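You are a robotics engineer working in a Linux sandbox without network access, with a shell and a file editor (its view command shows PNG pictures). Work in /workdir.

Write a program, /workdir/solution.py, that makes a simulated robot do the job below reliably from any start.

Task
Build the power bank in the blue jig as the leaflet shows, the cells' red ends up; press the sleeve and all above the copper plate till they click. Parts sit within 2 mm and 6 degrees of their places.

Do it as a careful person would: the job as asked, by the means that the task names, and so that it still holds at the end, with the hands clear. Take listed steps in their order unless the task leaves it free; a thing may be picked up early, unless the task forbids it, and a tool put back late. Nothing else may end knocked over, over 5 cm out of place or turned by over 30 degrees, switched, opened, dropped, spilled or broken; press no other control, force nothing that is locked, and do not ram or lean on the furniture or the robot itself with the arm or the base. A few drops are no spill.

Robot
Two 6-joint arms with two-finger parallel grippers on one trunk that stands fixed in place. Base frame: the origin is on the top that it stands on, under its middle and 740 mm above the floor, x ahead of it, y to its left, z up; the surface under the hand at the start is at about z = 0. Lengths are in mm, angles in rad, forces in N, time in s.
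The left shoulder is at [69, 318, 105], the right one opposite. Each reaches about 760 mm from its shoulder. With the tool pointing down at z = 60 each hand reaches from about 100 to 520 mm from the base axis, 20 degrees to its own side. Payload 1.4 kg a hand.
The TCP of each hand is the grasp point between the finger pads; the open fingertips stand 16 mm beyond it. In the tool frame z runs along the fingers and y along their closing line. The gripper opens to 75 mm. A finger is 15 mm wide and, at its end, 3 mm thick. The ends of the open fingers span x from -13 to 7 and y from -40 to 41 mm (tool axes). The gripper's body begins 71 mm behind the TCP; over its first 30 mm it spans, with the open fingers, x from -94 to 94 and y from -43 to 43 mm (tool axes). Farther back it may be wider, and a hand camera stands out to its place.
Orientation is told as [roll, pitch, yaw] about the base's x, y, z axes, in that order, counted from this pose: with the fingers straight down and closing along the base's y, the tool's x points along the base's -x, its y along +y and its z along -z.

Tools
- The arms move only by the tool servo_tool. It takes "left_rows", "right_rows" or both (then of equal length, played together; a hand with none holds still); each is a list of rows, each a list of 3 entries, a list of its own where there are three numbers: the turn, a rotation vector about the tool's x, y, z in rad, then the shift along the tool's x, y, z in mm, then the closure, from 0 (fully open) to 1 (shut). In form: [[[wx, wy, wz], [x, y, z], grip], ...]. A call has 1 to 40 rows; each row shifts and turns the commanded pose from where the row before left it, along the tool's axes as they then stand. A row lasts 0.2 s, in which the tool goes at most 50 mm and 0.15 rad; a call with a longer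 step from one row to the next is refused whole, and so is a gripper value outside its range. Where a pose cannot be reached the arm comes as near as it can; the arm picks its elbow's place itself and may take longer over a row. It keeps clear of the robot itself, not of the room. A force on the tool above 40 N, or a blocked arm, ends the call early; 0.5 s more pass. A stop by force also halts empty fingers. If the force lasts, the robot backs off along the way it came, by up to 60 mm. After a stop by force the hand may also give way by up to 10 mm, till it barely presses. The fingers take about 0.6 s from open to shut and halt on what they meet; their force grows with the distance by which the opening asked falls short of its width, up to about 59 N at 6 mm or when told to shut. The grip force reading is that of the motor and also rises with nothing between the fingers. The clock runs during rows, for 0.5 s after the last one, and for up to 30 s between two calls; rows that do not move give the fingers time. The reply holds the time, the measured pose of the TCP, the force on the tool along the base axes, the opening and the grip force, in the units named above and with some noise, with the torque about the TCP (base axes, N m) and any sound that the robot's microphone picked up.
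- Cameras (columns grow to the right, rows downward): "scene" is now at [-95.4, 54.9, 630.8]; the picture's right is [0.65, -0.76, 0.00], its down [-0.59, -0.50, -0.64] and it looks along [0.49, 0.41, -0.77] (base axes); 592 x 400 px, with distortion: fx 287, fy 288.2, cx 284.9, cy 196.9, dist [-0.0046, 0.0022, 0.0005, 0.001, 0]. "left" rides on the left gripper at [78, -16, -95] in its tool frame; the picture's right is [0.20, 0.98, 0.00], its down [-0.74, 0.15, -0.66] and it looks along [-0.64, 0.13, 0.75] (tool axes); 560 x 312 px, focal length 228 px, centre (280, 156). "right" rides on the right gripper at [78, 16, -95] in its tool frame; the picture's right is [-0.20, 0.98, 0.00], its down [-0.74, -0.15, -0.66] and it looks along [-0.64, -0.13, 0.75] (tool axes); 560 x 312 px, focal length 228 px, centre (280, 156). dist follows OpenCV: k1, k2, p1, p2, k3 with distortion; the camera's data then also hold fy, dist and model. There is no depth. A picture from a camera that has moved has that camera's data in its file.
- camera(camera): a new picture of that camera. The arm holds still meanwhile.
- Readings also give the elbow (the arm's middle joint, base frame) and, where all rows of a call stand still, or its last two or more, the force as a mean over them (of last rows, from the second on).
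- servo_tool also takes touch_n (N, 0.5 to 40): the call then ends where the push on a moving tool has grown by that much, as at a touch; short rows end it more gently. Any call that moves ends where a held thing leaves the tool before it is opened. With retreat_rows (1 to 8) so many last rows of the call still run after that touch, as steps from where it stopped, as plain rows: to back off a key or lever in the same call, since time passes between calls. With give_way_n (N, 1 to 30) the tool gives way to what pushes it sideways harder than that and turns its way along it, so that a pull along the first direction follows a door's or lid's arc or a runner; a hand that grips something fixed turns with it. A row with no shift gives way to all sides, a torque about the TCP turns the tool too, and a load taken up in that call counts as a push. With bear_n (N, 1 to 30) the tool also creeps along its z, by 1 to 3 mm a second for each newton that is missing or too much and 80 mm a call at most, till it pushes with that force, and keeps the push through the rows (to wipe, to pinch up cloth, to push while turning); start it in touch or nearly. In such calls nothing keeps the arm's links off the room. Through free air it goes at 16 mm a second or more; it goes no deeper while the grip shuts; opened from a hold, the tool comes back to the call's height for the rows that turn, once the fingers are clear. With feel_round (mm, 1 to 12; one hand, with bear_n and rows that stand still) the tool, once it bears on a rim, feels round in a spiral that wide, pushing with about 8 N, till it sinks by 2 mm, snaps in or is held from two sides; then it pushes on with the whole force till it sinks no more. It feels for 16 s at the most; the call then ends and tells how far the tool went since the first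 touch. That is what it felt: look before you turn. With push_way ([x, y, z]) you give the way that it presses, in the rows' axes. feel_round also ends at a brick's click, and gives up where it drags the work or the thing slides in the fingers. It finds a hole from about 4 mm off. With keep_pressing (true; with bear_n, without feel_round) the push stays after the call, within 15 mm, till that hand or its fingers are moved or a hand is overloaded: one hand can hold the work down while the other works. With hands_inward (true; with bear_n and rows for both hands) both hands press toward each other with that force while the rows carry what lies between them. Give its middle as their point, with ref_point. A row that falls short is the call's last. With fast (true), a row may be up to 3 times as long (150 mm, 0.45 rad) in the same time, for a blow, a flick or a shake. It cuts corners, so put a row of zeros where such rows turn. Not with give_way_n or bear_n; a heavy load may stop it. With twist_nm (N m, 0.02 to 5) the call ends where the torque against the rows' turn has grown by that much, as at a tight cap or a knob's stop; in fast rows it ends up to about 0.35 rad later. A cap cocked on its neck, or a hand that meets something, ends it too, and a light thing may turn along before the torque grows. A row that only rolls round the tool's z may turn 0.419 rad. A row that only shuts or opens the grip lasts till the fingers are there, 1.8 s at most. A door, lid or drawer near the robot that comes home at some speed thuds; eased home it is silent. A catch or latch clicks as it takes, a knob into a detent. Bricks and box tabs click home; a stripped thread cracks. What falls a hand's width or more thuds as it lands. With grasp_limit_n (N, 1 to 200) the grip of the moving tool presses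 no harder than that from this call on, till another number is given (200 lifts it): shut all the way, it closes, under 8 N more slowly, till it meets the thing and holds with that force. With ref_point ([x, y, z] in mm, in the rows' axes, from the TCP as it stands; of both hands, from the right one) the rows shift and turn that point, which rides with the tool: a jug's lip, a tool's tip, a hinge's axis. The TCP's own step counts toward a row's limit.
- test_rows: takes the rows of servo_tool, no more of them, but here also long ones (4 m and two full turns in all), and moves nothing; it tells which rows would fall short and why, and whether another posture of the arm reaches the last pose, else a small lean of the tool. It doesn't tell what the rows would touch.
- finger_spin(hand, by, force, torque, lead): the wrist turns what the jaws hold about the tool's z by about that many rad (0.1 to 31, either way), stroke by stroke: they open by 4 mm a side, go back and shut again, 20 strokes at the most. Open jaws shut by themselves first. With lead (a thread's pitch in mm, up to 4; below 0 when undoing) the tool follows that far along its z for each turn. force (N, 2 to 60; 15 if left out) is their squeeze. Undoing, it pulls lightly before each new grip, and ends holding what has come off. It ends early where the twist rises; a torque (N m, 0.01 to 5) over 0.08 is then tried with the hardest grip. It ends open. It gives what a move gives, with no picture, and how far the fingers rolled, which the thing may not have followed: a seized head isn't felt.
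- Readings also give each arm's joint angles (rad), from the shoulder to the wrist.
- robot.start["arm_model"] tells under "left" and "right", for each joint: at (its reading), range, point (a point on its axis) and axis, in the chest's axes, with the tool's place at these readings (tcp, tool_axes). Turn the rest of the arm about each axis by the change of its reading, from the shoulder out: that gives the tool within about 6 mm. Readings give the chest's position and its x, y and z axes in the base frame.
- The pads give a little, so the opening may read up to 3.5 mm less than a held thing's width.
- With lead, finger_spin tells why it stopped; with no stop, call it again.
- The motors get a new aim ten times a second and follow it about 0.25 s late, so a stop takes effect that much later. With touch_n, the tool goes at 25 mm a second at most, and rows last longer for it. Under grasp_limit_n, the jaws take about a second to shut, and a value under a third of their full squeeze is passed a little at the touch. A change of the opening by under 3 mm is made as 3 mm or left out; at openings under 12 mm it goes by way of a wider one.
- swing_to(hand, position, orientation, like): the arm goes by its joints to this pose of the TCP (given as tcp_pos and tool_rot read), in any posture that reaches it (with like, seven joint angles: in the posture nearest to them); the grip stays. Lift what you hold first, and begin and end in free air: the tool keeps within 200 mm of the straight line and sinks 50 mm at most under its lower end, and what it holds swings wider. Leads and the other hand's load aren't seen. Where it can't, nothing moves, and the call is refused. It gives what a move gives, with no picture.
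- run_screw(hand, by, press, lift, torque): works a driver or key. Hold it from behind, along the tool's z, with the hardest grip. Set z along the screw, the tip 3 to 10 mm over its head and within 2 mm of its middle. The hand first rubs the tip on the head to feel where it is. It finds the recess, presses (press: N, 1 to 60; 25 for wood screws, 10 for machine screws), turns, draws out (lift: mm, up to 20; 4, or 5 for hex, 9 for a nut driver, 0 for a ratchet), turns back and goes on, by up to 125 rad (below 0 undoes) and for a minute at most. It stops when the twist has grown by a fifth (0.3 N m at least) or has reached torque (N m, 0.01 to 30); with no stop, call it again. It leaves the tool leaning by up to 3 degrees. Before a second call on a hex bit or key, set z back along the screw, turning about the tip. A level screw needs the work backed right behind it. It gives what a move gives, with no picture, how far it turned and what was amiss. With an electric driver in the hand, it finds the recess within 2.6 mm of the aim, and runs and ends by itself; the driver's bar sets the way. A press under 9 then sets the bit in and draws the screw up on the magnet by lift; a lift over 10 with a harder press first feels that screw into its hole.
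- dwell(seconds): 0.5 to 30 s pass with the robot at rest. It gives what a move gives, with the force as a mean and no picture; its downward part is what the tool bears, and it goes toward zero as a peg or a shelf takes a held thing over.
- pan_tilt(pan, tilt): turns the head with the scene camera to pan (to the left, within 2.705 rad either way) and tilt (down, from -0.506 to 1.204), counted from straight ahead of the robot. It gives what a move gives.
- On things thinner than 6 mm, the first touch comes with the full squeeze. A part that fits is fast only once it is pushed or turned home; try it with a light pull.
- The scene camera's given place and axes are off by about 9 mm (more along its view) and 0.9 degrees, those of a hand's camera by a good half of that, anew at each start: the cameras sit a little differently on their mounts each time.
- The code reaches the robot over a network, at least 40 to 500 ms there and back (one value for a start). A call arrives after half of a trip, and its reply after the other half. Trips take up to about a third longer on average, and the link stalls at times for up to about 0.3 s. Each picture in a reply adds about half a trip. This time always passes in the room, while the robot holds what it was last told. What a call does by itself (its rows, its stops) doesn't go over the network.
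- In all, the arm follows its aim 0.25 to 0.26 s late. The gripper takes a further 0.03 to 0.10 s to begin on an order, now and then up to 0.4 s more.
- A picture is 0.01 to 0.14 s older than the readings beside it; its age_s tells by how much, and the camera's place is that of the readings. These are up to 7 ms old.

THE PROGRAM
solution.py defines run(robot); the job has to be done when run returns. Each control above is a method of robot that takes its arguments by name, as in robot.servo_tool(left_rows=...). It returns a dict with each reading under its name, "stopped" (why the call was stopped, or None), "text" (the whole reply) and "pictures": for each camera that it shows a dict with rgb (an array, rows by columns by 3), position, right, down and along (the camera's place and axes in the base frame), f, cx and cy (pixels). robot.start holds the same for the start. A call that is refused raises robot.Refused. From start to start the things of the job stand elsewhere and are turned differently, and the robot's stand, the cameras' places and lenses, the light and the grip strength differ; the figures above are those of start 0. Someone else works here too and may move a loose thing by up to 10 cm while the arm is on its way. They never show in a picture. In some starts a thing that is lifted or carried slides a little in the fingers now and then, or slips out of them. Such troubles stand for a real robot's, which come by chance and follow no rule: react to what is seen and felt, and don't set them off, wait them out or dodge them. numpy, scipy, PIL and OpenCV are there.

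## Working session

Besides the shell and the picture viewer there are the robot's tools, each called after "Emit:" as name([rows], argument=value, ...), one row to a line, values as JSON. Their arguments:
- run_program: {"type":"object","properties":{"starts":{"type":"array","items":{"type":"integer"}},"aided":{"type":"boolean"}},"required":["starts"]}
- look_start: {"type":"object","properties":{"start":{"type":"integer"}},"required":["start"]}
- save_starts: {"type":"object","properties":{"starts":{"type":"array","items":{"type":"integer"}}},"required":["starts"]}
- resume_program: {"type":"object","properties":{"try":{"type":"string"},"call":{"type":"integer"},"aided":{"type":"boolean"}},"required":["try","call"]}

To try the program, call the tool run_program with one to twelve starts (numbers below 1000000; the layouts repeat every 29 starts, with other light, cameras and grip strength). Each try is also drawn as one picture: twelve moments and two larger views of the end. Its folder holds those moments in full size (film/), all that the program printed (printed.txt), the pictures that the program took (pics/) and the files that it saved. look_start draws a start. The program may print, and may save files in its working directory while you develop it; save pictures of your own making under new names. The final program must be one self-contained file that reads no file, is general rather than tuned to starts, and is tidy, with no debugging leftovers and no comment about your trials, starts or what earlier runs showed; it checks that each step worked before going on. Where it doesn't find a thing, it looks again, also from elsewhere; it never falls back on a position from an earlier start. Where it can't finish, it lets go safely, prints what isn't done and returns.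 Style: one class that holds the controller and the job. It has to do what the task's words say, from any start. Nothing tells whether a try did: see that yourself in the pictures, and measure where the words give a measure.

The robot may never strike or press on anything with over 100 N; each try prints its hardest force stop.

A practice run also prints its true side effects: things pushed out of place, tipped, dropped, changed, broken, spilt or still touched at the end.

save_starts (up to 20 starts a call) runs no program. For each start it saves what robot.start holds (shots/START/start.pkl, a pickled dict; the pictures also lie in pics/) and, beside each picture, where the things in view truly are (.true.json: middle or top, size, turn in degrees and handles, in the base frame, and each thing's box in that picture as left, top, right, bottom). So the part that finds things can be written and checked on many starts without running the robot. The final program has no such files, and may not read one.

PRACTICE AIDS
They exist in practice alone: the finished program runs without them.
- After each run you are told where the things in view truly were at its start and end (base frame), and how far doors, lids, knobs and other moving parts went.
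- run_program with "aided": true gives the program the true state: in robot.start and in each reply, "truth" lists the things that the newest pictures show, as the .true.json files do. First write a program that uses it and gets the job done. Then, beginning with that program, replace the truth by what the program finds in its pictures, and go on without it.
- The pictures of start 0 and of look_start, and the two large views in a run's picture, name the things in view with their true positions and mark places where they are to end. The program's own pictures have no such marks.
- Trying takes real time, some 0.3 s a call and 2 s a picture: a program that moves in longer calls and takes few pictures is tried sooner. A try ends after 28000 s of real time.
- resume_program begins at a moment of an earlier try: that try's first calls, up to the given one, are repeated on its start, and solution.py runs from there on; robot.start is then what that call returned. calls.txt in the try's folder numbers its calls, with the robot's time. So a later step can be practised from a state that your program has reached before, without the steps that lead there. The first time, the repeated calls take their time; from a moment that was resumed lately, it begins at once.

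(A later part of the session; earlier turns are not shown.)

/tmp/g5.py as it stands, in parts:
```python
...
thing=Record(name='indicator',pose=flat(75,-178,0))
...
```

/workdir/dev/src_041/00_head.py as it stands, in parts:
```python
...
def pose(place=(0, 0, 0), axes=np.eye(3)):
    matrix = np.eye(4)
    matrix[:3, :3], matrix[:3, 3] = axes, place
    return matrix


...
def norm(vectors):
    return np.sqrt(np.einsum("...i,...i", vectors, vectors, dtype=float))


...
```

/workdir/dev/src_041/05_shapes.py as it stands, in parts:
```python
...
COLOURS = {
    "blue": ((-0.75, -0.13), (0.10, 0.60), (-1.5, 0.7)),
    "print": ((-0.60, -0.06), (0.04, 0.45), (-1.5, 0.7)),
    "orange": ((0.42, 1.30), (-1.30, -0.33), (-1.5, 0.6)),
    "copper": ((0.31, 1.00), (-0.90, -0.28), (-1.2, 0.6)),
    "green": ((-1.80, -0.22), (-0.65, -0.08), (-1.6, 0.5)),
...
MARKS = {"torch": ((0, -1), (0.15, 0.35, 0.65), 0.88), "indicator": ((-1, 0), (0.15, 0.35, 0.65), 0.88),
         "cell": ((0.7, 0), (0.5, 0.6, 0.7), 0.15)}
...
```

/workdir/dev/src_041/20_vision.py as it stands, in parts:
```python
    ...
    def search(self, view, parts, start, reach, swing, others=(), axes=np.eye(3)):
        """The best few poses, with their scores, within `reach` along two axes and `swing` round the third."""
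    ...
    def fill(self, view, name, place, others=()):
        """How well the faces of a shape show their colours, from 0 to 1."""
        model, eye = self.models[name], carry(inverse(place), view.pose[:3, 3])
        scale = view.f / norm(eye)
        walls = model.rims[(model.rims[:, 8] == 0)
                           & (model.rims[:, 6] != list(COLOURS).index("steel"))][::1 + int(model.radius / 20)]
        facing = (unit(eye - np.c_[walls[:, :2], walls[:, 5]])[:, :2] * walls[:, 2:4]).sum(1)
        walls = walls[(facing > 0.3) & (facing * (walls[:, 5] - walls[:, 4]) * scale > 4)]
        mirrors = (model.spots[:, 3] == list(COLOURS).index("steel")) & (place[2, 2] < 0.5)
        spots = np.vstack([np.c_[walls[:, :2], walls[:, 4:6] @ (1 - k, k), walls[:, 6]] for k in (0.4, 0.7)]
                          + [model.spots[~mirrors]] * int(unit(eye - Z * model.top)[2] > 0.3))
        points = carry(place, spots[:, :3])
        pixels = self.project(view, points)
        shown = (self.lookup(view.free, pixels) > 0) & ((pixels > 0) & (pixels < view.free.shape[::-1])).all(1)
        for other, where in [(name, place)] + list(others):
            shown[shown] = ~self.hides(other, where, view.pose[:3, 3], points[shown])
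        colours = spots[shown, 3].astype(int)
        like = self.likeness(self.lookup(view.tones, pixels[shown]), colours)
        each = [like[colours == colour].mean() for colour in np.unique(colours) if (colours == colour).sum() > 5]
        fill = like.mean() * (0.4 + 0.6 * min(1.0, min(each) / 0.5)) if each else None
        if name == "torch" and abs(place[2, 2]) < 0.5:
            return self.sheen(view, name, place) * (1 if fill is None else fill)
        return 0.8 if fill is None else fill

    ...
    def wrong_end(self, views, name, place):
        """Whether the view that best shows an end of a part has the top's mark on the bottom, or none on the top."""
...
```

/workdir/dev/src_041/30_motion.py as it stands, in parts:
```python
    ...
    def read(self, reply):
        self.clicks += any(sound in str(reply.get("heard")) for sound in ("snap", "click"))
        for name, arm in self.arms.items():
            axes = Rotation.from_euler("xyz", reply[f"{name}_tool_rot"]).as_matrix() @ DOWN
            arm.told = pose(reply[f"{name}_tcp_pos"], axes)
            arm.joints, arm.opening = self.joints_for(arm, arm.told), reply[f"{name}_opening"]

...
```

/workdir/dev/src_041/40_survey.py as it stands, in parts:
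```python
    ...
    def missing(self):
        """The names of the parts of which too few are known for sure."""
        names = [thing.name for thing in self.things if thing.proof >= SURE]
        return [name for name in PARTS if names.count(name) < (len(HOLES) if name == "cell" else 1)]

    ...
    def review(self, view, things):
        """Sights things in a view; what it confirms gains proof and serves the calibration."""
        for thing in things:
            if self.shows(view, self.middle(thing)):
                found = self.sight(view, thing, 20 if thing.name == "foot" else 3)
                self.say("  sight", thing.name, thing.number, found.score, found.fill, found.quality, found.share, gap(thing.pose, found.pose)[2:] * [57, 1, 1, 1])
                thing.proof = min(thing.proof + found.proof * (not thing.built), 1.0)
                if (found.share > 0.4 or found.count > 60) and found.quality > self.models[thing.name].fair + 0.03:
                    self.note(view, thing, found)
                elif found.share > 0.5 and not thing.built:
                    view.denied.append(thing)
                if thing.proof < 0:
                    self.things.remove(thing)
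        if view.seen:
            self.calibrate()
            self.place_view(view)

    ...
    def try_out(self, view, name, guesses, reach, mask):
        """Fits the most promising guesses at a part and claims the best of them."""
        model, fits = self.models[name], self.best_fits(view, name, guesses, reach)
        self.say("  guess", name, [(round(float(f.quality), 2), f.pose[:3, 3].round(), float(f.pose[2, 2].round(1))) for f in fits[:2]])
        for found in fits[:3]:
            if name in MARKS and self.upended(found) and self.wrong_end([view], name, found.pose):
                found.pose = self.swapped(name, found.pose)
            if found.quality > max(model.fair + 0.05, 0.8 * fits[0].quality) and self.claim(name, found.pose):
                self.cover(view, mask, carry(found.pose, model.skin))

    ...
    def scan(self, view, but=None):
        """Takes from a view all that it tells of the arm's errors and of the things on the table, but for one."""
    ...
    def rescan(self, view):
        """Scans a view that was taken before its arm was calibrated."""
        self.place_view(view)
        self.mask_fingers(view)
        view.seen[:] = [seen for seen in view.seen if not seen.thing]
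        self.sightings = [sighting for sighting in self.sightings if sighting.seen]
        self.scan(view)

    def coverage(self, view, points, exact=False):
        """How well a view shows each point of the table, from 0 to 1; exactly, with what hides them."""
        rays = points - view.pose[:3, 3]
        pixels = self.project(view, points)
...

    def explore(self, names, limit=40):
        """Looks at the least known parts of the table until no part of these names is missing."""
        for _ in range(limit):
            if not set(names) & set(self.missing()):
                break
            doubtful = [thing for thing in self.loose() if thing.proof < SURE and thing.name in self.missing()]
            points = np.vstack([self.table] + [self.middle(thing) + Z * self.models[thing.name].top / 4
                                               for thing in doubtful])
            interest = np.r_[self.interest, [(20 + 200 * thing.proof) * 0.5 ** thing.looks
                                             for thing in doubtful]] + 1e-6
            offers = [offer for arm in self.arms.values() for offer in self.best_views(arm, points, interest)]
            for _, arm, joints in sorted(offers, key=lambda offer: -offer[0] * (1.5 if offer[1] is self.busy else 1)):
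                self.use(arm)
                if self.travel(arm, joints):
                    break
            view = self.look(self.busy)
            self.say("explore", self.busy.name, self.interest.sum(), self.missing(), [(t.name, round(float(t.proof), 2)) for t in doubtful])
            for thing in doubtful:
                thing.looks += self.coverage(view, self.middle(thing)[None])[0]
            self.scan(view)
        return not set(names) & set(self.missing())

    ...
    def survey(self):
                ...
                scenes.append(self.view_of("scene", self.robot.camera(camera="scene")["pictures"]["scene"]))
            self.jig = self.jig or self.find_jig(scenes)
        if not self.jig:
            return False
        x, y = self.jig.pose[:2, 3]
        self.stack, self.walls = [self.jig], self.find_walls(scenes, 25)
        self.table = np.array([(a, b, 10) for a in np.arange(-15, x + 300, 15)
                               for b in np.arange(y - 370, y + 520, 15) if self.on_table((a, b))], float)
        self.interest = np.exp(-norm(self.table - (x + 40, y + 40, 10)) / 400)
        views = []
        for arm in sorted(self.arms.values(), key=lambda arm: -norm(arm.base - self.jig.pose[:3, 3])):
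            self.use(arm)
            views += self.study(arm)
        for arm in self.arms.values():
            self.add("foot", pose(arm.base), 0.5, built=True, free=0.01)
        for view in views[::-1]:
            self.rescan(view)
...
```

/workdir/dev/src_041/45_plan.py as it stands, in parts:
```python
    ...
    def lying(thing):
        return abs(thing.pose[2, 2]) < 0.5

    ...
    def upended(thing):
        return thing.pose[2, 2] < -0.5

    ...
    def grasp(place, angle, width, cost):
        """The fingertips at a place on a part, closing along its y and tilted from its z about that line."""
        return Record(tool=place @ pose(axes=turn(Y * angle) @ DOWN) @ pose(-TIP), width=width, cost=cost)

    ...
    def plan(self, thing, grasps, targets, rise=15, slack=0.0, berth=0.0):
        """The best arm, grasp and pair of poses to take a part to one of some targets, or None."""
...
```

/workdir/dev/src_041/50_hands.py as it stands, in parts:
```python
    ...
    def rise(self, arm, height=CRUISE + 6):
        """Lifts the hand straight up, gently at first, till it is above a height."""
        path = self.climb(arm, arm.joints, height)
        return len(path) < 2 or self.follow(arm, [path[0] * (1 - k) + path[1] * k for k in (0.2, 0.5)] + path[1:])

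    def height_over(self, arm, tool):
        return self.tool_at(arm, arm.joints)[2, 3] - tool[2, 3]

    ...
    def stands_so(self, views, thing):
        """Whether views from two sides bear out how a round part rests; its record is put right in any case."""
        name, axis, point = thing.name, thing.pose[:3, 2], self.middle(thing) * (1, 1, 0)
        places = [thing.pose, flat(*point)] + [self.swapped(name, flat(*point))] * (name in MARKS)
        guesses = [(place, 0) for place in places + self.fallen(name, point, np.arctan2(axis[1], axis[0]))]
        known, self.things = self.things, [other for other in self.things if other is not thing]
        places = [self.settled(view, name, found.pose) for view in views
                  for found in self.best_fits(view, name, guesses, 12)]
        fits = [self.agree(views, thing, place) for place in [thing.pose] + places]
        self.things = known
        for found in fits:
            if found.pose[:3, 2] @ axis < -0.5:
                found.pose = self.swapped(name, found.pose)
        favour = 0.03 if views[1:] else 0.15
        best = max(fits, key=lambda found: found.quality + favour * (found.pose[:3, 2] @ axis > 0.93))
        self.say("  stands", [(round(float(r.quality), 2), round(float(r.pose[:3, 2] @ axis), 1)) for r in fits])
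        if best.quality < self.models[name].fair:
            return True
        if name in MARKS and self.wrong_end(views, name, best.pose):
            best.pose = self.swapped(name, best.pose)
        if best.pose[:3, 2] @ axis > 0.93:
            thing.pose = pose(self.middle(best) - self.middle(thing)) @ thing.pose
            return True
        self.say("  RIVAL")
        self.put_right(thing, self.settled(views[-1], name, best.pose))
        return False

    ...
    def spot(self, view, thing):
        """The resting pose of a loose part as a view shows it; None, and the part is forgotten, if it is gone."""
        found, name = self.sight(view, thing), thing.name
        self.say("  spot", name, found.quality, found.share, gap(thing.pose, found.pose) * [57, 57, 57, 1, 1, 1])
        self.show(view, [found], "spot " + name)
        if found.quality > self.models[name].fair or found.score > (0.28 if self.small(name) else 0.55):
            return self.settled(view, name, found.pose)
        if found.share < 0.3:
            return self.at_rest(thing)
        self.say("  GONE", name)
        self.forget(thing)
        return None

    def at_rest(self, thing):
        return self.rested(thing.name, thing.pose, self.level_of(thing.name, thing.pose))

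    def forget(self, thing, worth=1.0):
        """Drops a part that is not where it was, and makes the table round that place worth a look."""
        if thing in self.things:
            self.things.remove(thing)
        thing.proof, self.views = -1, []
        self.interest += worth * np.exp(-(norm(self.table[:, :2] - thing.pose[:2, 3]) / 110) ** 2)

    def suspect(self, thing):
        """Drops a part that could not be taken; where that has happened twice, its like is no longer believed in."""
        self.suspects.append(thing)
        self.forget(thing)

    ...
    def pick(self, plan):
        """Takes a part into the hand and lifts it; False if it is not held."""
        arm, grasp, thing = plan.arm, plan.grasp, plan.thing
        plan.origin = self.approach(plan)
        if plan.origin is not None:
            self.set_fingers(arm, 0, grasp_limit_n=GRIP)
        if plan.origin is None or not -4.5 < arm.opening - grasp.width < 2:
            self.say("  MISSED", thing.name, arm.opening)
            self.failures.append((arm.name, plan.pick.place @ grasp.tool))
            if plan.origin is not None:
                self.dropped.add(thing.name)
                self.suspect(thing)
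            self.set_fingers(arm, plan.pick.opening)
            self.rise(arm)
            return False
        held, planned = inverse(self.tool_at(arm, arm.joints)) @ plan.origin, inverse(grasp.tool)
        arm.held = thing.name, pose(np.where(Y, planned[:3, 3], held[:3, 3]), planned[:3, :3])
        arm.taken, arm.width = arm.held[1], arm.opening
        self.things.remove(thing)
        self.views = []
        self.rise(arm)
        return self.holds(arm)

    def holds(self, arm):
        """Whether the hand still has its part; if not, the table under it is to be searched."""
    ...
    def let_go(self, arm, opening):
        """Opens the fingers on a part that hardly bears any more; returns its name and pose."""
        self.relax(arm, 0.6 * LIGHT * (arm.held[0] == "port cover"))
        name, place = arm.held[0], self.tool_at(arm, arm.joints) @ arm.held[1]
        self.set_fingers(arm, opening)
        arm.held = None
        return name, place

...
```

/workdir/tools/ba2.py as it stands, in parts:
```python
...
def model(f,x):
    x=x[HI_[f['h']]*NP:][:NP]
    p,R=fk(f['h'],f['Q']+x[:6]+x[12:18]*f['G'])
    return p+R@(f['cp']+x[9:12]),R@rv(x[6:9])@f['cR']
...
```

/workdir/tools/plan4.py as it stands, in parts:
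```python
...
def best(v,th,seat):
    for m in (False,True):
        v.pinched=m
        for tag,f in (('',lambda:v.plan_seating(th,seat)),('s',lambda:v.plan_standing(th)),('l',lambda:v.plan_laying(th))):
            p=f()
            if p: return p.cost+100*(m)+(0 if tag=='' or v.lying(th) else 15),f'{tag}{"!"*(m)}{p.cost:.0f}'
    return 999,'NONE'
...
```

View /workdir/view/a.png

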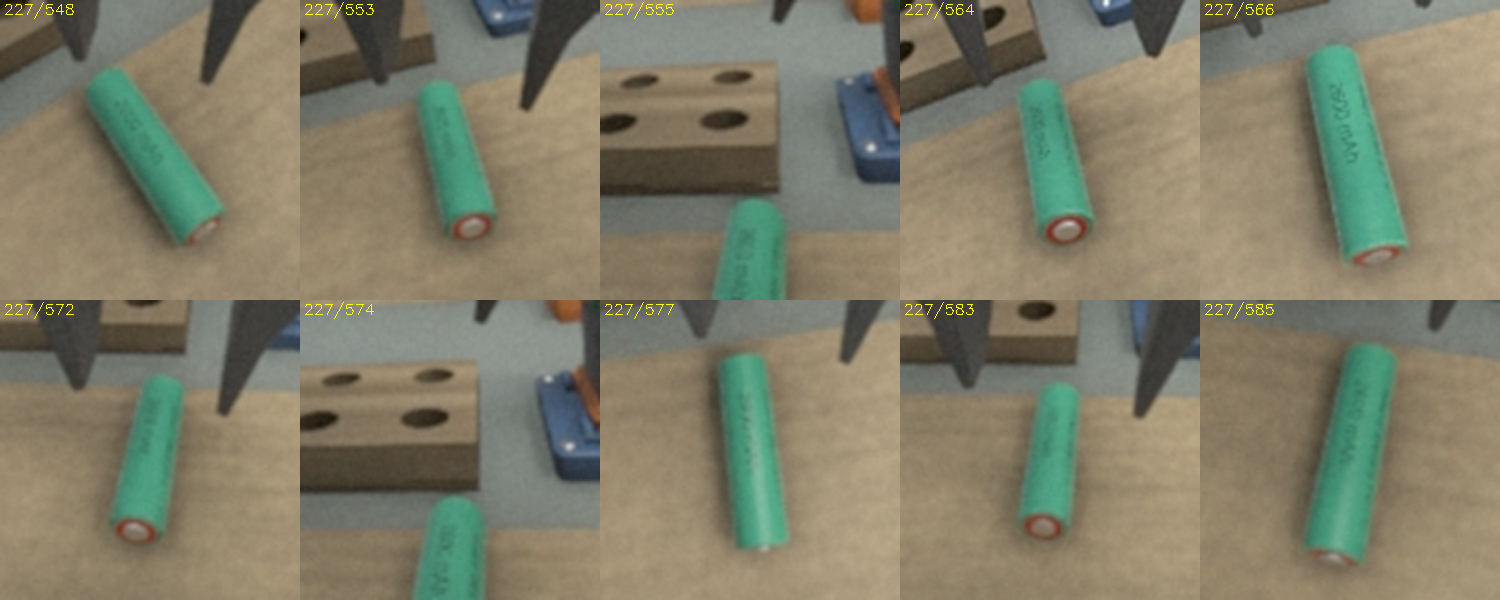

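```bash
cd /workdir; grep -H "  LOST" runs/0[2-4]*/log.txt | grep -v "LOST cell$" | sed 's/runs.//;s/.log.txt//' | while read l; do r=${l%%:*}; echo "$l -> $(tail -1 runs/$r/printed.txt | cut -c1-40)"; done | cut -c1-100; ls -d runs/0[2-4]* | wc -l; grep -c "LOST cell$" runs/0[2-4]*/log.txt | awk -F: '{s+=$2} END{print s}'
python - <<'E'
import glob,re
for f in sorted(glob.glob('/workdir/runs/0[34]*/log.txt')):
    L=[l for l in open(f) if re.search('stands|spot |MISSED|load |GONE|RIVAL',l)]
    for i,l in enumerate(L[:-3]):
        if 'stands' in l and L[i+1].strip().startswith('spot'):
            q=max(eval(l.split('stands')[1]))[0];m=re.search(r'spot ([a-z ]+) ([\d.]+) ([\d.]+)',L[i+1])
            if q<0.3 and float(m[3])<0.3: print(f.split('/')[-2],m[1],q,m[2],m[3],'|',' | '.join(x.strip()[:28] for x in L[i+2:i+5]))
E
```

```text
028_start31:  LOST sleeve -> 
028_start47:  LOST cell frame -> Not done: port cover
034_start147:  LOST bottom cap -> The power bank is built.
042_start227:  LOST bottom cap -> Not done: sleeve, copper plate, board, b
042_start227:  LOST sleeve -> Not done: sleeve, copper plate, board, b
118
9
034_start150 indicator 0.21 0.0 0.0 | stands [(0.0, 1.0), (0.14, 0 | spot indicator 0.0 0.0 [0. 0 | MISSED indicator 0.0
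036_start179 indicator 0.19 0.0 0.0 | MISSED indicator 37.4 | stands [(0.0, 1.0)] | spot indicator 0.0 0.0 [0. 0
036_start179 indicator 0.0 0.0 0.0 | MISSED indicator 36.5 | stands [(0.16, 1.0), (0.16,  | spot indicator 0.0 0.0 [0. 0
036_start179 indicator 0.16 0.0 0.0 | MISSED indicator 27.5 | stands [(0.2, 1.0), (0.13, 0 | spot indicator 0.0 0.0 [0. 0
036_start179 indicator 0.2 0.0 0.0 | MISSED indicator 30.4 | stands [(0.17, 1.0), (0.14,  | spot indicator 0.0 0.0 [0. 0
036_start179 indicator 0.17 0.0 0.0 | MISSED indicator 36.5 | stands [(0.08, 1.0), (0.14,  | spot indicator 0.0 0.0 [0. 0
036_start179 indicator 0.23 0.0 0.0 | MISSED indicator 37.4 | stands [(0.14, 1.0), (0.2, 1 | spot indicator 0.06 0.44 [-0
038_start179 indicator 0.19 0.0 0.0 | MISSED indicator 37.0 | stands [(0.2, 1.0)] | spot indicator 0.0 0.0 [0. 0
038_start179 indicator 0.2 0.0 0.0 | MISSED indicator 37.0 | stands [(0.16, 1.0), (0.12,  | spot indicator 0.0 0.0 [0. 0
038_start179 indicator 0.16 0.0 0.0 | MISSED indicator 37.0 | stands [(0.14, 1.0), (0.16,  | spot indicator 0.0 0.0 [0. 0
038_start179 indicator 0.16 0.0 0.0 | MISSED indicator 31.1 | stands [(0.0, 1.0), (0.41, 0 | RIVAL
038_start179 indicator 0.14 0.0 0.0 | MISSED indicator 37.4 | stands [(0.23, 1.0), (0.22,  | spot indicator 0.0 0.0 [0. 0
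038_start179 indicator 0.23 0.0 0.0 | MISSED indicator 37.0 | stands [(0.14, 1.0), (0.13,  | spot indicator 0.0 0.0 [0. 0
038_start179 indicator 0.14 0.0 0.0 | MISSED indicator 37.0 | stands [(0.09, 1.0), (0.13,  | spot indicator 0.0 0.0 [0. 0
042_start226 indicator 0.0 0.0 0.0 | MISSED indicator 31.4 | stands [(0.02, 1.0), (0.32,  | RIVAL
042_start226 indicator 0.0 0.0 0.0 | MISSED indicator 27.6 | stands [(0.17, 1.0), (0.19,  | spot indicator 0.0 0.0 [0. 0
042_start226 indicator 0.19 0.0 0.0 | stands [(0.11, 1.0), (0.13,  | spot indicator 0.0 0.0 [0. 0 | MISSED indicator 0.0
042_start226 indicator 0.13 0.0 0.0 | MISSED indicator 0.0 | stands [(0.12, 1.0), (0.09,  | spot indicator 0.0 0.0 [0. 0
042_start226 indicator 0.12 0.0 0.0 | stands [(0.06, 1.0), (0.06,  | spot indicator 0.0 0.0 [0. 0 | stands [(0.5, 1.0), (0.56, 1
042_start226 indicator 0.06 0.0 0.0 | stands [(0.5, 1.0), (0.56, 1 | spot indicator 0.6 1.0 [ 0.2 | stands [(0.55, 1.0), (0.54, 
```

```bash
cd /workdir && cat > tools/rs.py <<'E'
import re
def rs(f,a,b):
    p='/workdir/src/'+f;s=open(p).read()
    pat=r'\s+'.join(re.escape(w) for w in a.split())
    m=re.findall(pat,s)
    assert len(m)==1,(a,len(m))
    open(p,'w').write(re.sub(pat,lambda _:b,s))
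E
cat > /tmp/e.py <<'E'
exec(open('/workdir/tools/rs.py').read())
rs('20_vision.py','''mirrors = (model.spots[:, 3] == list(COLOURS).index("steel")) & (place[2, 2] < 0.5)''','''unclear = ((model.spots[:, 3] == list(COLOURS).index("steel")) | (name == "cell")) & (place[2, 2] < 0.5)''')
rs('20_vision.py','model.spots[~mirrors]','model.spots[~unclear]')
rs('40_survey.py','''if name in MARKS and self.upended(found) and self.wrong_end([view], name, found.pose):''','''unsure = name in MARKS and self.upended(found) or name == "cell" and self.lying(found)
            if unsure and self.wrong_end([view], name, found.pose):''')
rs('40_survey.py','''if thing.proof < 0:
                    self.things.remove(thing)''','''if thing.proof < 0 and self.models[thing.name].radius > 30:
                    self.forget(thing)
                elif thing.proof < 0:
                    self.things.remove(thing)''')
rs('40_survey.py','''"""Looks at the least known parts of the table until no part of these names is missing."""''','''"""Looks at the least known parts of the table until no part of these names is missing.

        Once all of it has been seen the search begins anew, since things may have been moved meanwhile."""''')
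rs('40_survey.py','''self.scan(view)
        return not set(names)''','''self.scan(view)
            if max((worth for worth, _, _ in offers), default=0) < 1:
                self.say("ANEW")
                self.views, self.interest = [view], np.maximum(self.interest, self.first_interest())
        return not set(names)''')
rs('40_survey.py','''self.interest = np.exp(-norm(self.table - (x + 40, y + 40, 10)) / 400)''','''self.interest = self.first_interest()''')
rs('40_survey.py','''def explore(self, names''','''def first_interest(self):
        """What each point of the table is worth a look while nothing is known of it."""
        return np.exp(-norm(self.table - self.jig.pose[:3, 3] - (40, 40, 10)) / 400)

    def explore(self, names''')
rs('50_hands.py','''if best.quality < self.models[name].fair:
            return True''','''if best.quality < self.models[name].fair:
            thing.proof = 0
            return True''')
rs('50_hands.py','''if found.share < 0.3:
            return self.at_rest(thing)
        self.say("  GONE", name)
        self.forget(thing)
        return None''','''if found.share < 0.3 and thing.proof > 0:
            return self.at_rest(thing)
        self.say("  GONE", name)
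        return self.suspect(thing) if found.share < 0.3 else self.forget(thing)''')
rs('50_hands.py','''self.rise(arm)
        return self.holds(arm)''','''if not self.rise(arm) and self.holds(arm) and self.height_over(arm, plan.origin @ grasp.tool) < 7:
            self.say("  STUCK")
            self.let_go(arm, plan.pick.opening)
            self.suspect(thing)
            self.rise(arm)
        return self.holds(arm)''')
rs('50_hands.py','''"""Takes a part into the hand and lifts it; False if it is not held."""''','''"""Takes a part into the hand and lifts it; False if it is not held. What will not lift is let go."""''')
E
python /tmp/e.py && grep -n "unclear" src/20_vision.py; awk '/MARK 532 built/{f=1} f' runs/042_start226/log.txt | grep "SHIFT\|NEW ind\|stands\|GONE\|RIVAL\|BLOCK\|PLAN" | cut -c1-110 | head -40; grep -n "NEW indicator" runs/042_start226/log.txt | head -5
```

```text
352:        unclear = ((model.spots[:, 3] == list(COLOURS).index("steel")) | (name == "cell")) & (place[2, 2] < 0.5)
354:                          + [model.spots[~unclear]] * int(unit(eye - Z * model.top)[2] > 0.3))
SHIFT indicator [238.02   2.58  28.98] ('left', np.float64(22.243523978710705), array([147.89, -40.9 ,   4.07]
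  stands [(0.0, 1.0)]
  BLOCKED
SHIFT indicator [238.     2.6   28.97] ('left', np.float64(26.830787675572303), array([150.  , -82.92,   2.92]
  stands [(0.02, 1.0), (0.32, 0.6), (0.19, 0.7)]
  RIVAL
SHIFT indicator [231.72  21.44  14.66] None
SHIFT indicator [231.72  21.44  11.91] None
  NEW indicator 109 0.06 [257.47 -26.66   8.18] 0.0 []
  NEW indicator 110 0.04 [286.25 -41.87   6.9 ] -1.0 []
  NEW indicator 111 0.06 [282.98 -36.64  12.47] 0.0 [('indicator', 110)]
  NEW indicator 112 0.1 [265.42 -10.91  38.14] 0.0 [('indicator', 111)]
  NEW indicator 114 0.13 [284.64 -28.66  17.3 ] -1.0 []
  NEW indicator 115 0.13 [286.54 -36.54   1.83] 0.0 [('indicator', 114)]
  NEW indicator 116 0.07 [289.85 -63.16  -1.92] 0.0 []
  NEW indicator 118 0.1 [292.54 -82.82   0.2 ] 0.0 []
  NEW indicator 120 0.29 [295.04 -80.95   4.97] 0.0 [('indicator', 118)]
  NEW indicator 125 0.14 [ 96.77 332.05  10.78] 0.0 []
SHIFT indicator [301.39 -82.02  20.83] ('right', np.float64(24.45470252489092), array([150.  , -63.68,  10.  ]
  stands [(0.0, 1.0)]
  BLOCKED
  NEW indicator 127 0.09 [288.04 -33.55   4.39] -1.0 [('indicator', 115)]
  NEW indicator 128 0.07 [297.03 -84.11  18.08] 0.0 []
  NEW indicator 129 0.17 [296.93 -51.91  16.13] 0.0 [('indicator', 116)]
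  NEW indicator 131 0.1 [298.06 -88.44  18.34] 0.0 [('indicator', 128)]
  NEW indicator 132 0.19 [ 553.87 -184.08    0.9 ] 0.78 []
  NEW indicator 133 0.5 [298.4  -74.06  19.85] 0.0 [('indicator', 131)]
  NEW indicator 134 0.48 [293.65 -40.54  10.56] 0.0 [('indicator', 127), ('indicator', 129)]
SHIFT indicator [304.47 -73.85  20.85] ('left', np.float64(17.60609945414873), array([135.  ,  29.32,  10.  ])
  stands [(0.17, 1.0), (0.19, 1.0), (0.19, 1.0), (0.11, 1.0)]
  stands [(0.11, 1.0), (0.13, 1.0), (0.13, 1.0), (0.07, 1.0)]
SHIFT indicator [300.78 -42.43  23.86] ('right', np.float64(17.176729909327126), array([153.  ,  -4.48,  10.  
  stands [(0.12, 1.0), (0.09, 0.9)]
  stands [(0.06, 1.0), (0.06, 0.9)]
  NEW indicator 138 0.11 [280.93 -31.75   9.95] 0.0 []
  NEW indicator 140 0.07 [307.55  26.89   8.96] 0.0 []
  NEW indicator 141 0.08 [ 471.2  -285.38    4.52] 1.0 []
  NEW indicator 143 0.05 [285.68 -34.69   5.51] -1.0 []
  NEW indicator 148 0.26 [ 470.59 -285.15    5.12] 1.0 [('indicator', 141)]
  NEW indicator 149 0.23 [ 470.73 -284.83    5.62] 1.0 [('indicator', 148)]
74:  NEW indicator 23 0.04 [229.33  30.64  10.8 ] 0.7 []
102:  NEW indicator 29 0.97 [249.99  18.31   1.21] 0.0 []
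188:  NEW indicator 47 0.2 [271.17   1.28  19.62] 0.0 []
1078:  NEW indicator 109 0.06 [257.47 -26.66   8.18] 0.0 []
1082:  NEW indicator 110 0.04 [286.25 -41.87   6.9 ] -1.0 []
```

```bash
cd /workdir && awk '/MARK 107 surveyed/{f=1} f&&/MARK 266/{exit} f' runs/042_start213/log.txt | grep -v "sight\|guess\|PIC\|MARK\|   #" | cut -c1-150 | sed -n 1,52p
```

```text
PLAN bottom cap right 17.59 [ 383.12 -114.6    -0.6 ] [ 0.  0. -1.] 22
  spot bottom cap 0.48 0.92 [ 0.08 -0.15  0.14  0.89  0.46  0.61]
  spot bottom cap 0.48 0.83 [ 0.09 -0.17  0.18  1.08  0.83  0.66]
  land [ 0.2  -1.02  0.81]
  load bottom cap 0.52 557 [ 0.62 -0.49 -0.49  1.1   0.5   0.  ] wide 0.51 559 [ 0.56 -0.4  -0.48  1.12  0.51 -0.11]
  stack 0.43 157 [ 0.07 -0.07  0.54  1.14  0.68  0.07] 0.44 159 [ 0.15  0.05 -0.02 -0.07]
  load bottom cap 0.5 557 [ 0.52 -0.16 -0.46  1.22  0.42  0.06] wide 0.49 557 [ 0.61  0.36 -0.27  0.17  0.46  0.05]
  stack 0.31 248 [ 0.16 -0.23  0.2   1.54  1.39  1.29] 0.31 247 [ 0.02 -0.02  0.    0.14]
    touch [-0.03 -1.97 -0.23 -2.02]
    rub 8 [-0.25  0.43 -1.99 -2.25]
    rub 8 [-0.13  0.34 -1.68 -2.65]
  down 0.0 0.85
  load bottom cap 0.5 555 [ 0.65  0.02 -0.27  0.11  0.12 -0.6 ] wide 0.42 585 [ 0.03  1.62  0.36  0.02  0.19 -1.62]
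  stack 0.38 281 [ 0.1  -0.17  0.03  0.16 -0.27  1.45] 0.39 281 [-0.   -0.05 -0.05  0.19]
  tug [-0.51  3.36  1.78]
  AGAIN bottom cap
  load bottom cap 0.49 553 [ 0.6  -0.13 -0.23  0.07  0.16 -0.47] wide 0.46 558 [ 0.43 -0.87 -0.55  1.45  0.47 -1.28]
  stack 0.46 161 [ 0.07 -0.24  0.09  1.1   1.06  1.69] 0.45 166 [-0.01 -0.02 -0.04  0.22]
  load bottom cap 0.48 550 [ 0.54 -0.05 -0.05  0.02  0.05 -0.34] wide 0.42 572 [ 0.19  0.99  0.37 -0.29  0.12 -0.91]
  stack 0.27 221 [-0.04 -0.11  0.15  0.77 -0.53  0.86] 0.28 221 [ 0.01 -0.01 -0.03  0.12]
    dab [-0.64 -2.27] [-0.53 -2.04  0.33]
  load bottom cap 0.44 555 [ 0.6  -0.95 -0.28  0.13  0.27 -0.69] wide 0.4 579 [-0.03  1.63  0.32 -0.23  0.12 -1.3 ]
  stack 0.48 284 [ 0.36 -0.22  0.14  0.97  2.14  1.41] 0.49 284 [ 0.03 -0.05 -0.01  0.15]
    dab [0.26 1.59] [-1.    2.72  0.89]
  load bottom cap 0.45 544 [ 0.48 -0.03  0.11 -0.02  0.01 -0.26] wide 0.41 580 [ 0.01  1.36  0.31 -0.22  0.13 -1.18]
  stack 0.44 244 [ 0.1  -0.15 -0.07  0.48 -0.31  1.18] 0.44 244 [-0.01 -0.03 -0.03  0.16]
    dab [-0.78 -1.3 ] [-0.61 -1.83  0.15]
  load bottom cap 0.47 550 [ 0.54 -0.08 -0.14 -0.    0.08 -0.27] wide 0.44 554 [ 0.3  -1.58 -0.51  0.34  0.46 -1.19]
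  stack 0.48 288 [ 0.35 -0.23  0.1   1.13  2.09  1.47] 0.49 288 [-0.   -0.03 -0.01  0.14]
    dab [-0.13  0.72] [-1.09  0.46 -1.89]
    touch [ 0.23 -1.09  0.46 -1.89]
    rub 8 [-0.22  1.2  -0.6  -2.44]
    rub 8 [-0.22  1.53 -0.28 -2.69]
  down 0.0 0.81
  load bottom cap 0.5 555 [ 0.53  0.06 -0.33  0.19  0.17 -0.64] wide 0.41 580 [ 0.16  1.32  0.24 -0.57  0.13 -1.04]
  stack 0.37 288 [ 0.1  -0.15  0.06  0.08 -0.4   1.35] 0.37 288 [ 0.01 -0.05 -0.05  0.18]
  tug [-0.41  3.32  1.43]
  AGAIN bottom cap
  load bottom cap 0.48 553 [ 0.6  -0.38 -0.33  0.1   0.24 -0.51] wide 0.48 552 [ 0.31 -0.86 -0.54  0.29  0.47 -1.28]
  stack 0.45 176 [ 0.1  -0.23  0.12  1.29  1.1   1.41] 0.45 176 [ 0.01 -0.01 -0.01  0.17]
    touch [ 0.02  0.4  -0.55 -0.3 ]
    rub 8 [-0.55  0.57 -0.22 -1.38]
    rub 8 [-0.55  0.65 -0.03 -1.52]
    rub 6 [-0.15 -0.71  0.24 -2.45]
  down 0.0 1.05
  load bottom cap 0.5 555 [ 0.59 -0.19 -0.3   0.15  0.2  -0.51] wide 0.49 554 [ 0.14 -0.69 -0.64  0.49  0.52 -1.69]
  stack 0.37 284 [ 0.1  -0.15  0.1  -0.15 -0.19  1.28] 0.37 284 [ 0.01 -0.05 -0.04  0.17]
  tug [-0.39  3.47  1.5 ]
  AGAIN bottom cap
  load bottom cap 0.48 557 [ 0.63 -0.31 -0.3   0.13  0.3  -0.53] wide 0.48 556 [ 0.42 -0.94 -0.53  0.29  0.52 -1.16]
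  stack 0.37 210 [ 0.08 -0.21 -0.05  1.53  0.68  1.29] 0.37 211 [-0.03  0.   -0.03  0.16]
  load bottom cap 0.45 567 [ 0.47  0.33  0.04 -0.11  0.02 -0.36] wide 0.42 574 [ 0.13  1.16  0.41 -0.32  0.06 -0.84]
```

```bash
cd /workdir && ls src tools && diff -r dev/src_041 src; wc -l src/*
```

```text
src:
00_head.py
05_shapes.py
08_class.py
10_arms.py
20_vision.py
30_motion.py
40_survey.py
45_plan.py
50_hands.py
60_job.py
90_run.py

tools:
again.py
aimtruth.py
armfit.py
ba2.py
body.py
body2.py
body3.py
body4.py
body5.py
btn.py
build.py
calls.py
cells.py
cmd.py
crop.py
disc.py
discsum.py
eba.py
eba0.py
ed.py
fingerfit.py
fingermask.py
first.py
gt.py
guardchk.py
jerr.py
kin0.py
layouts.py
lg.sh
lint.py
mont.py
ortho.py
orthoshots.py
pc.py
plan2.py
plan3.py
plan4.py
plans.py
raw.py
rep.py
rep4.sh
rep5.sh
replay.py
rs.py
rubs.py
segs.py
sfm.py
sh.py
smallq.py
stops.py
sum.py
tones.py
torch.py
tr.py
trc.py
truths.py
walls.py
wrap.py
z.py
diff -r dev/src_041/20_vision.py src/20_vision.py
352c352
<         mirrors = (model.spots[:, 3] == list(COLOURS).index("steel")) & (place[2, 2] < 0.5)
---
>         unclear = ((model.spots[:, 3] == list(COLOURS).index("steel")) | (name == "cell")) & (place[2, 2] < 0.5)
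354c354
<                           + [model.spots[~mirrors]] * int(unit(eye - Z * model.top)[2] > 0.3))
---
>                           + [model.spots[~unclear]] * int(unit(eye - Z * model.top)[2] > 0.3))
diff -r dev/src_041/40_survey.py src/40_survey.py
74c74,76
<                 if thing.proof < 0:
---
>                 if thing.proof < 0 and self.models[thing.name].radius > 30:
>                     self.forget(thing)
>                 elif thing.proof < 0:
183c185,186
<             if name in MARKS and self.upended(found) and self.wrong_end([view], name, found.pose):
---
>             unsure = name in MARKS and self.upended(found) or name == "cell" and self.lying(found)
>             if unsure and self.wrong_end([view], name, found.pose):
416a420,423
>     def first_interest(self):
>         """What each point of the table is worth a look while nothing is known of it."""
>         return np.exp(-norm(self.table - self.jig.pose[:3, 3] - (40, 40, 10)) / 400)
> 
418c425,427
<         """Looks at the least known parts of the table until no part of these names is missing."""
---
>         """Looks at the least known parts of the table until no part of these names is missing.
> 
>         Once all of it has been seen the search begins anew, since things may have been moved meanwhile."""
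436a446,448
>             if max((worth for worth, _, _ in offers), default=0) < 1:
>                 self.say("ANEW")
>                 self.views, self.interest = [view], np.maximum(self.interest, self.first_interest())
484c496
<         self.interest = np.exp(-norm(self.table - (x + 40, y + 40, 10)) / 400)
---
>         self.interest = self.first_interest()
diff -r dev/src_041/50_hands.py src/50_hands.py
129a130
>             thing.proof = 0
156c157
<         if found.share < 0.3:
---
>         if found.share < 0.3 and thing.proof > 0:
159,160c160
<         self.forget(thing)
<         return None
---
>         return self.suspect(thing) if found.share < 0.3 else self.forget(thing)
226c226
<         """Takes a part into the hand and lifts it; False if it is not held."""
---
>         """Takes a part into the hand and lifts it; False if it is not held. What will not lift is let go."""
245c245,249
<         self.rise(arm)
---
>         if not self.rise(arm) and self.holds(arm) and self.height_over(arm, plan.origin @ grasp.tool) < 7:
>             self.say("  STUCK")
>             self.let_go(arm, plan.pick.opening)
>             self.suspect(thing)
>             self.rise(arm)
   108 src/00_head.py
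   147 src/05_shapes.py
    23 src/08_class.py
   175 src/10_arms.py
   409 src/20_vision.py
   270 src/30_motion.py
   514 src/40_survey.py
   250 src/45_plan.py
   559 src/50_hands.py
   102 src/60_job.py
     3 src/90_run.py
  2560 total
```

```bash
cd /workdir && cat src/60_job.py
```

```text
    # ------------------------------------------------------------------ the job

    def at_hand(self, name):
        """The loose parts of a kind, the nearest to the jig first; they are searched for if none is known."""
        if not any(thing.proof >= SURE for thing in self.loose(name)):
            self.explore([name])
        if not self.loose(name) and self.suspects:
            while self.suspects:
                self.forget(self.suspects.pop())
            self.explore([name])
        things = [thing for thing in self.loose(name) if thing.proof >= SURE] or self.loose(name)
        return sorted(things, key=lambda thing: norm(self.middle(thing) - self.jig.pose[:3, 3]))

    def shift(self, thing):
        """Stands a part on a free spot from which it can be seated; False if there is no way to."""
        plan = self.plan_standing(thing) or self.plan_laying(thing)
        self.dropped.add(thing.name)
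        self.say("SHIFT", thing.name, thing.pose[:3, 3], plan and (plan.arm.name, plan.cost, plan.put.place[:3, 3], plan.put.place[2, 2], plan.grasp.tool[:3, 2]))
        if plan and self.pick(plan) and not self.put_down(plan.arm, plan.put.place, plan.put.opening):
            self.set_aside(plan)
        if plan:
            self.failures.append((plan.arm.name, plan.put.place @ plan.grasp.tool))
        return plan is not None

    def riders(self, bearer):
        """The small parts that lie on or in a thing."""
        model = self.models[bearer.name]
        return [thing for thing in self.loose() if self.models[thing.name].radius < 15 and thing is not bearer
                and (np.abs(carry(inverse(bearer.pose), self.middle(thing))[:2]) < model.half + 2).all()]

    def neighbours(self, thing):
        """The loose parts that stand close enough to a part to be in the hand's way, the nearest first."""
        def apart(other):
            return (norm(self.middle(other) - self.middle(thing))
                    - self.models[other.name].radius - self.models[thing.name].radius)

        return sorted((other for other in self.loose() if other is not thing and apart(other) < 50), key=apart)

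    def turn_button(self):
        """The button's ends look alike but only one of them clicks: if it will not, it counts as upended."""
        self.say("TURN")
        self.button_tried = True
        for thing in self.loose("button"):
            self.put_right(thing, self.swapped("button", thing.pose))

    def crowd(self):
        """The tall loose parts that stand close enough to the jig to be in the hand's way there."""
        jig = self.boxes([(self.jig.pose, (*self.models["jig"].half, 100), 0)])
        return [thing for thing in self.loose() if self.middle(thing)[2] > 15 and not PARTS[thing.name].level
                and self.measure(jig, carry(thing.pose, self.models[thing.name].skin)).min() < 28]

    def make_way(self, things, seat):
        """Moves one of some parts that cannot go straight to their seat, or what is in the way of that."""
        crowd = self.crowd() if any(self.plan_seating(thing, seat, 0) for thing in things) else []
        if not any(self.shift(thing) for thing in crowd + things + self.neighbours(things[0])):
            for thing in things if self.pinched else ():
                self.suspect(thing)
            self.pinched = True

    def mount(self, name, hole):
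        """Fetches one part and seats it, first moving what is in the way; whether it is done."""
        refusals, lowest, self.pinched = 0, name in ("bottom cap", "spring plate"), False
        for _ in range(20):
            if lowest:
                self.explore(SMALL, 10)
            things = self.at_hand(name)
            if not things or refusals > 5:
                break
            if lowest and any(self.shift(rider) for rider in self.riders(things[0]) + self.riders(self.jig)):
                continue
            seat = self.seat_of(name, hole)
            plan = next(filter(None, (self.plan_seating(thing, seat) for thing in things)), None)
            if not plan:
                self.make_way(things, seat)
                continue
            self.say("PLAN", name, plan.arm.name, plan.cost, plan.thing.pose[:3, 3], plan.grasp.tool[:3, 2], plan.pick.opening)
            offset = inverse(self.jig.pose) @ plan.put.place
            if self.pick(plan) and self.seat(plan, self.jig.pose @ offset):
                return True
            self.set_aside(plan)
            refusals += plan.refused
            if plan.refused and name == "button":
                self.turn_button()
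        return False

    def build(self):
        """Does the job, step by step, and says what is left if a step cannot be done."""
        steps = [(name, hole) for name in PARTS for hole in (HOLES if name == "cell" else [(0, 0, 0)])]
        try:
            if self.stack or self.survey():
                self.mark("surveyed")
                for name, hole in steps[len(self.stack) - 1:]:
                    if not self.mount(name, hole):
                        break
                    self.mark("built " + name)
        finally:
            for arm in self.arms.values():
                self.release(arm)
                self.park(arm)
            undone = [name for name, _ in steps[max(len(self.stack) - 1, 0):]]
            print("Not done: " + ", ".join(undone) if undone else "The power bank is built.")
```

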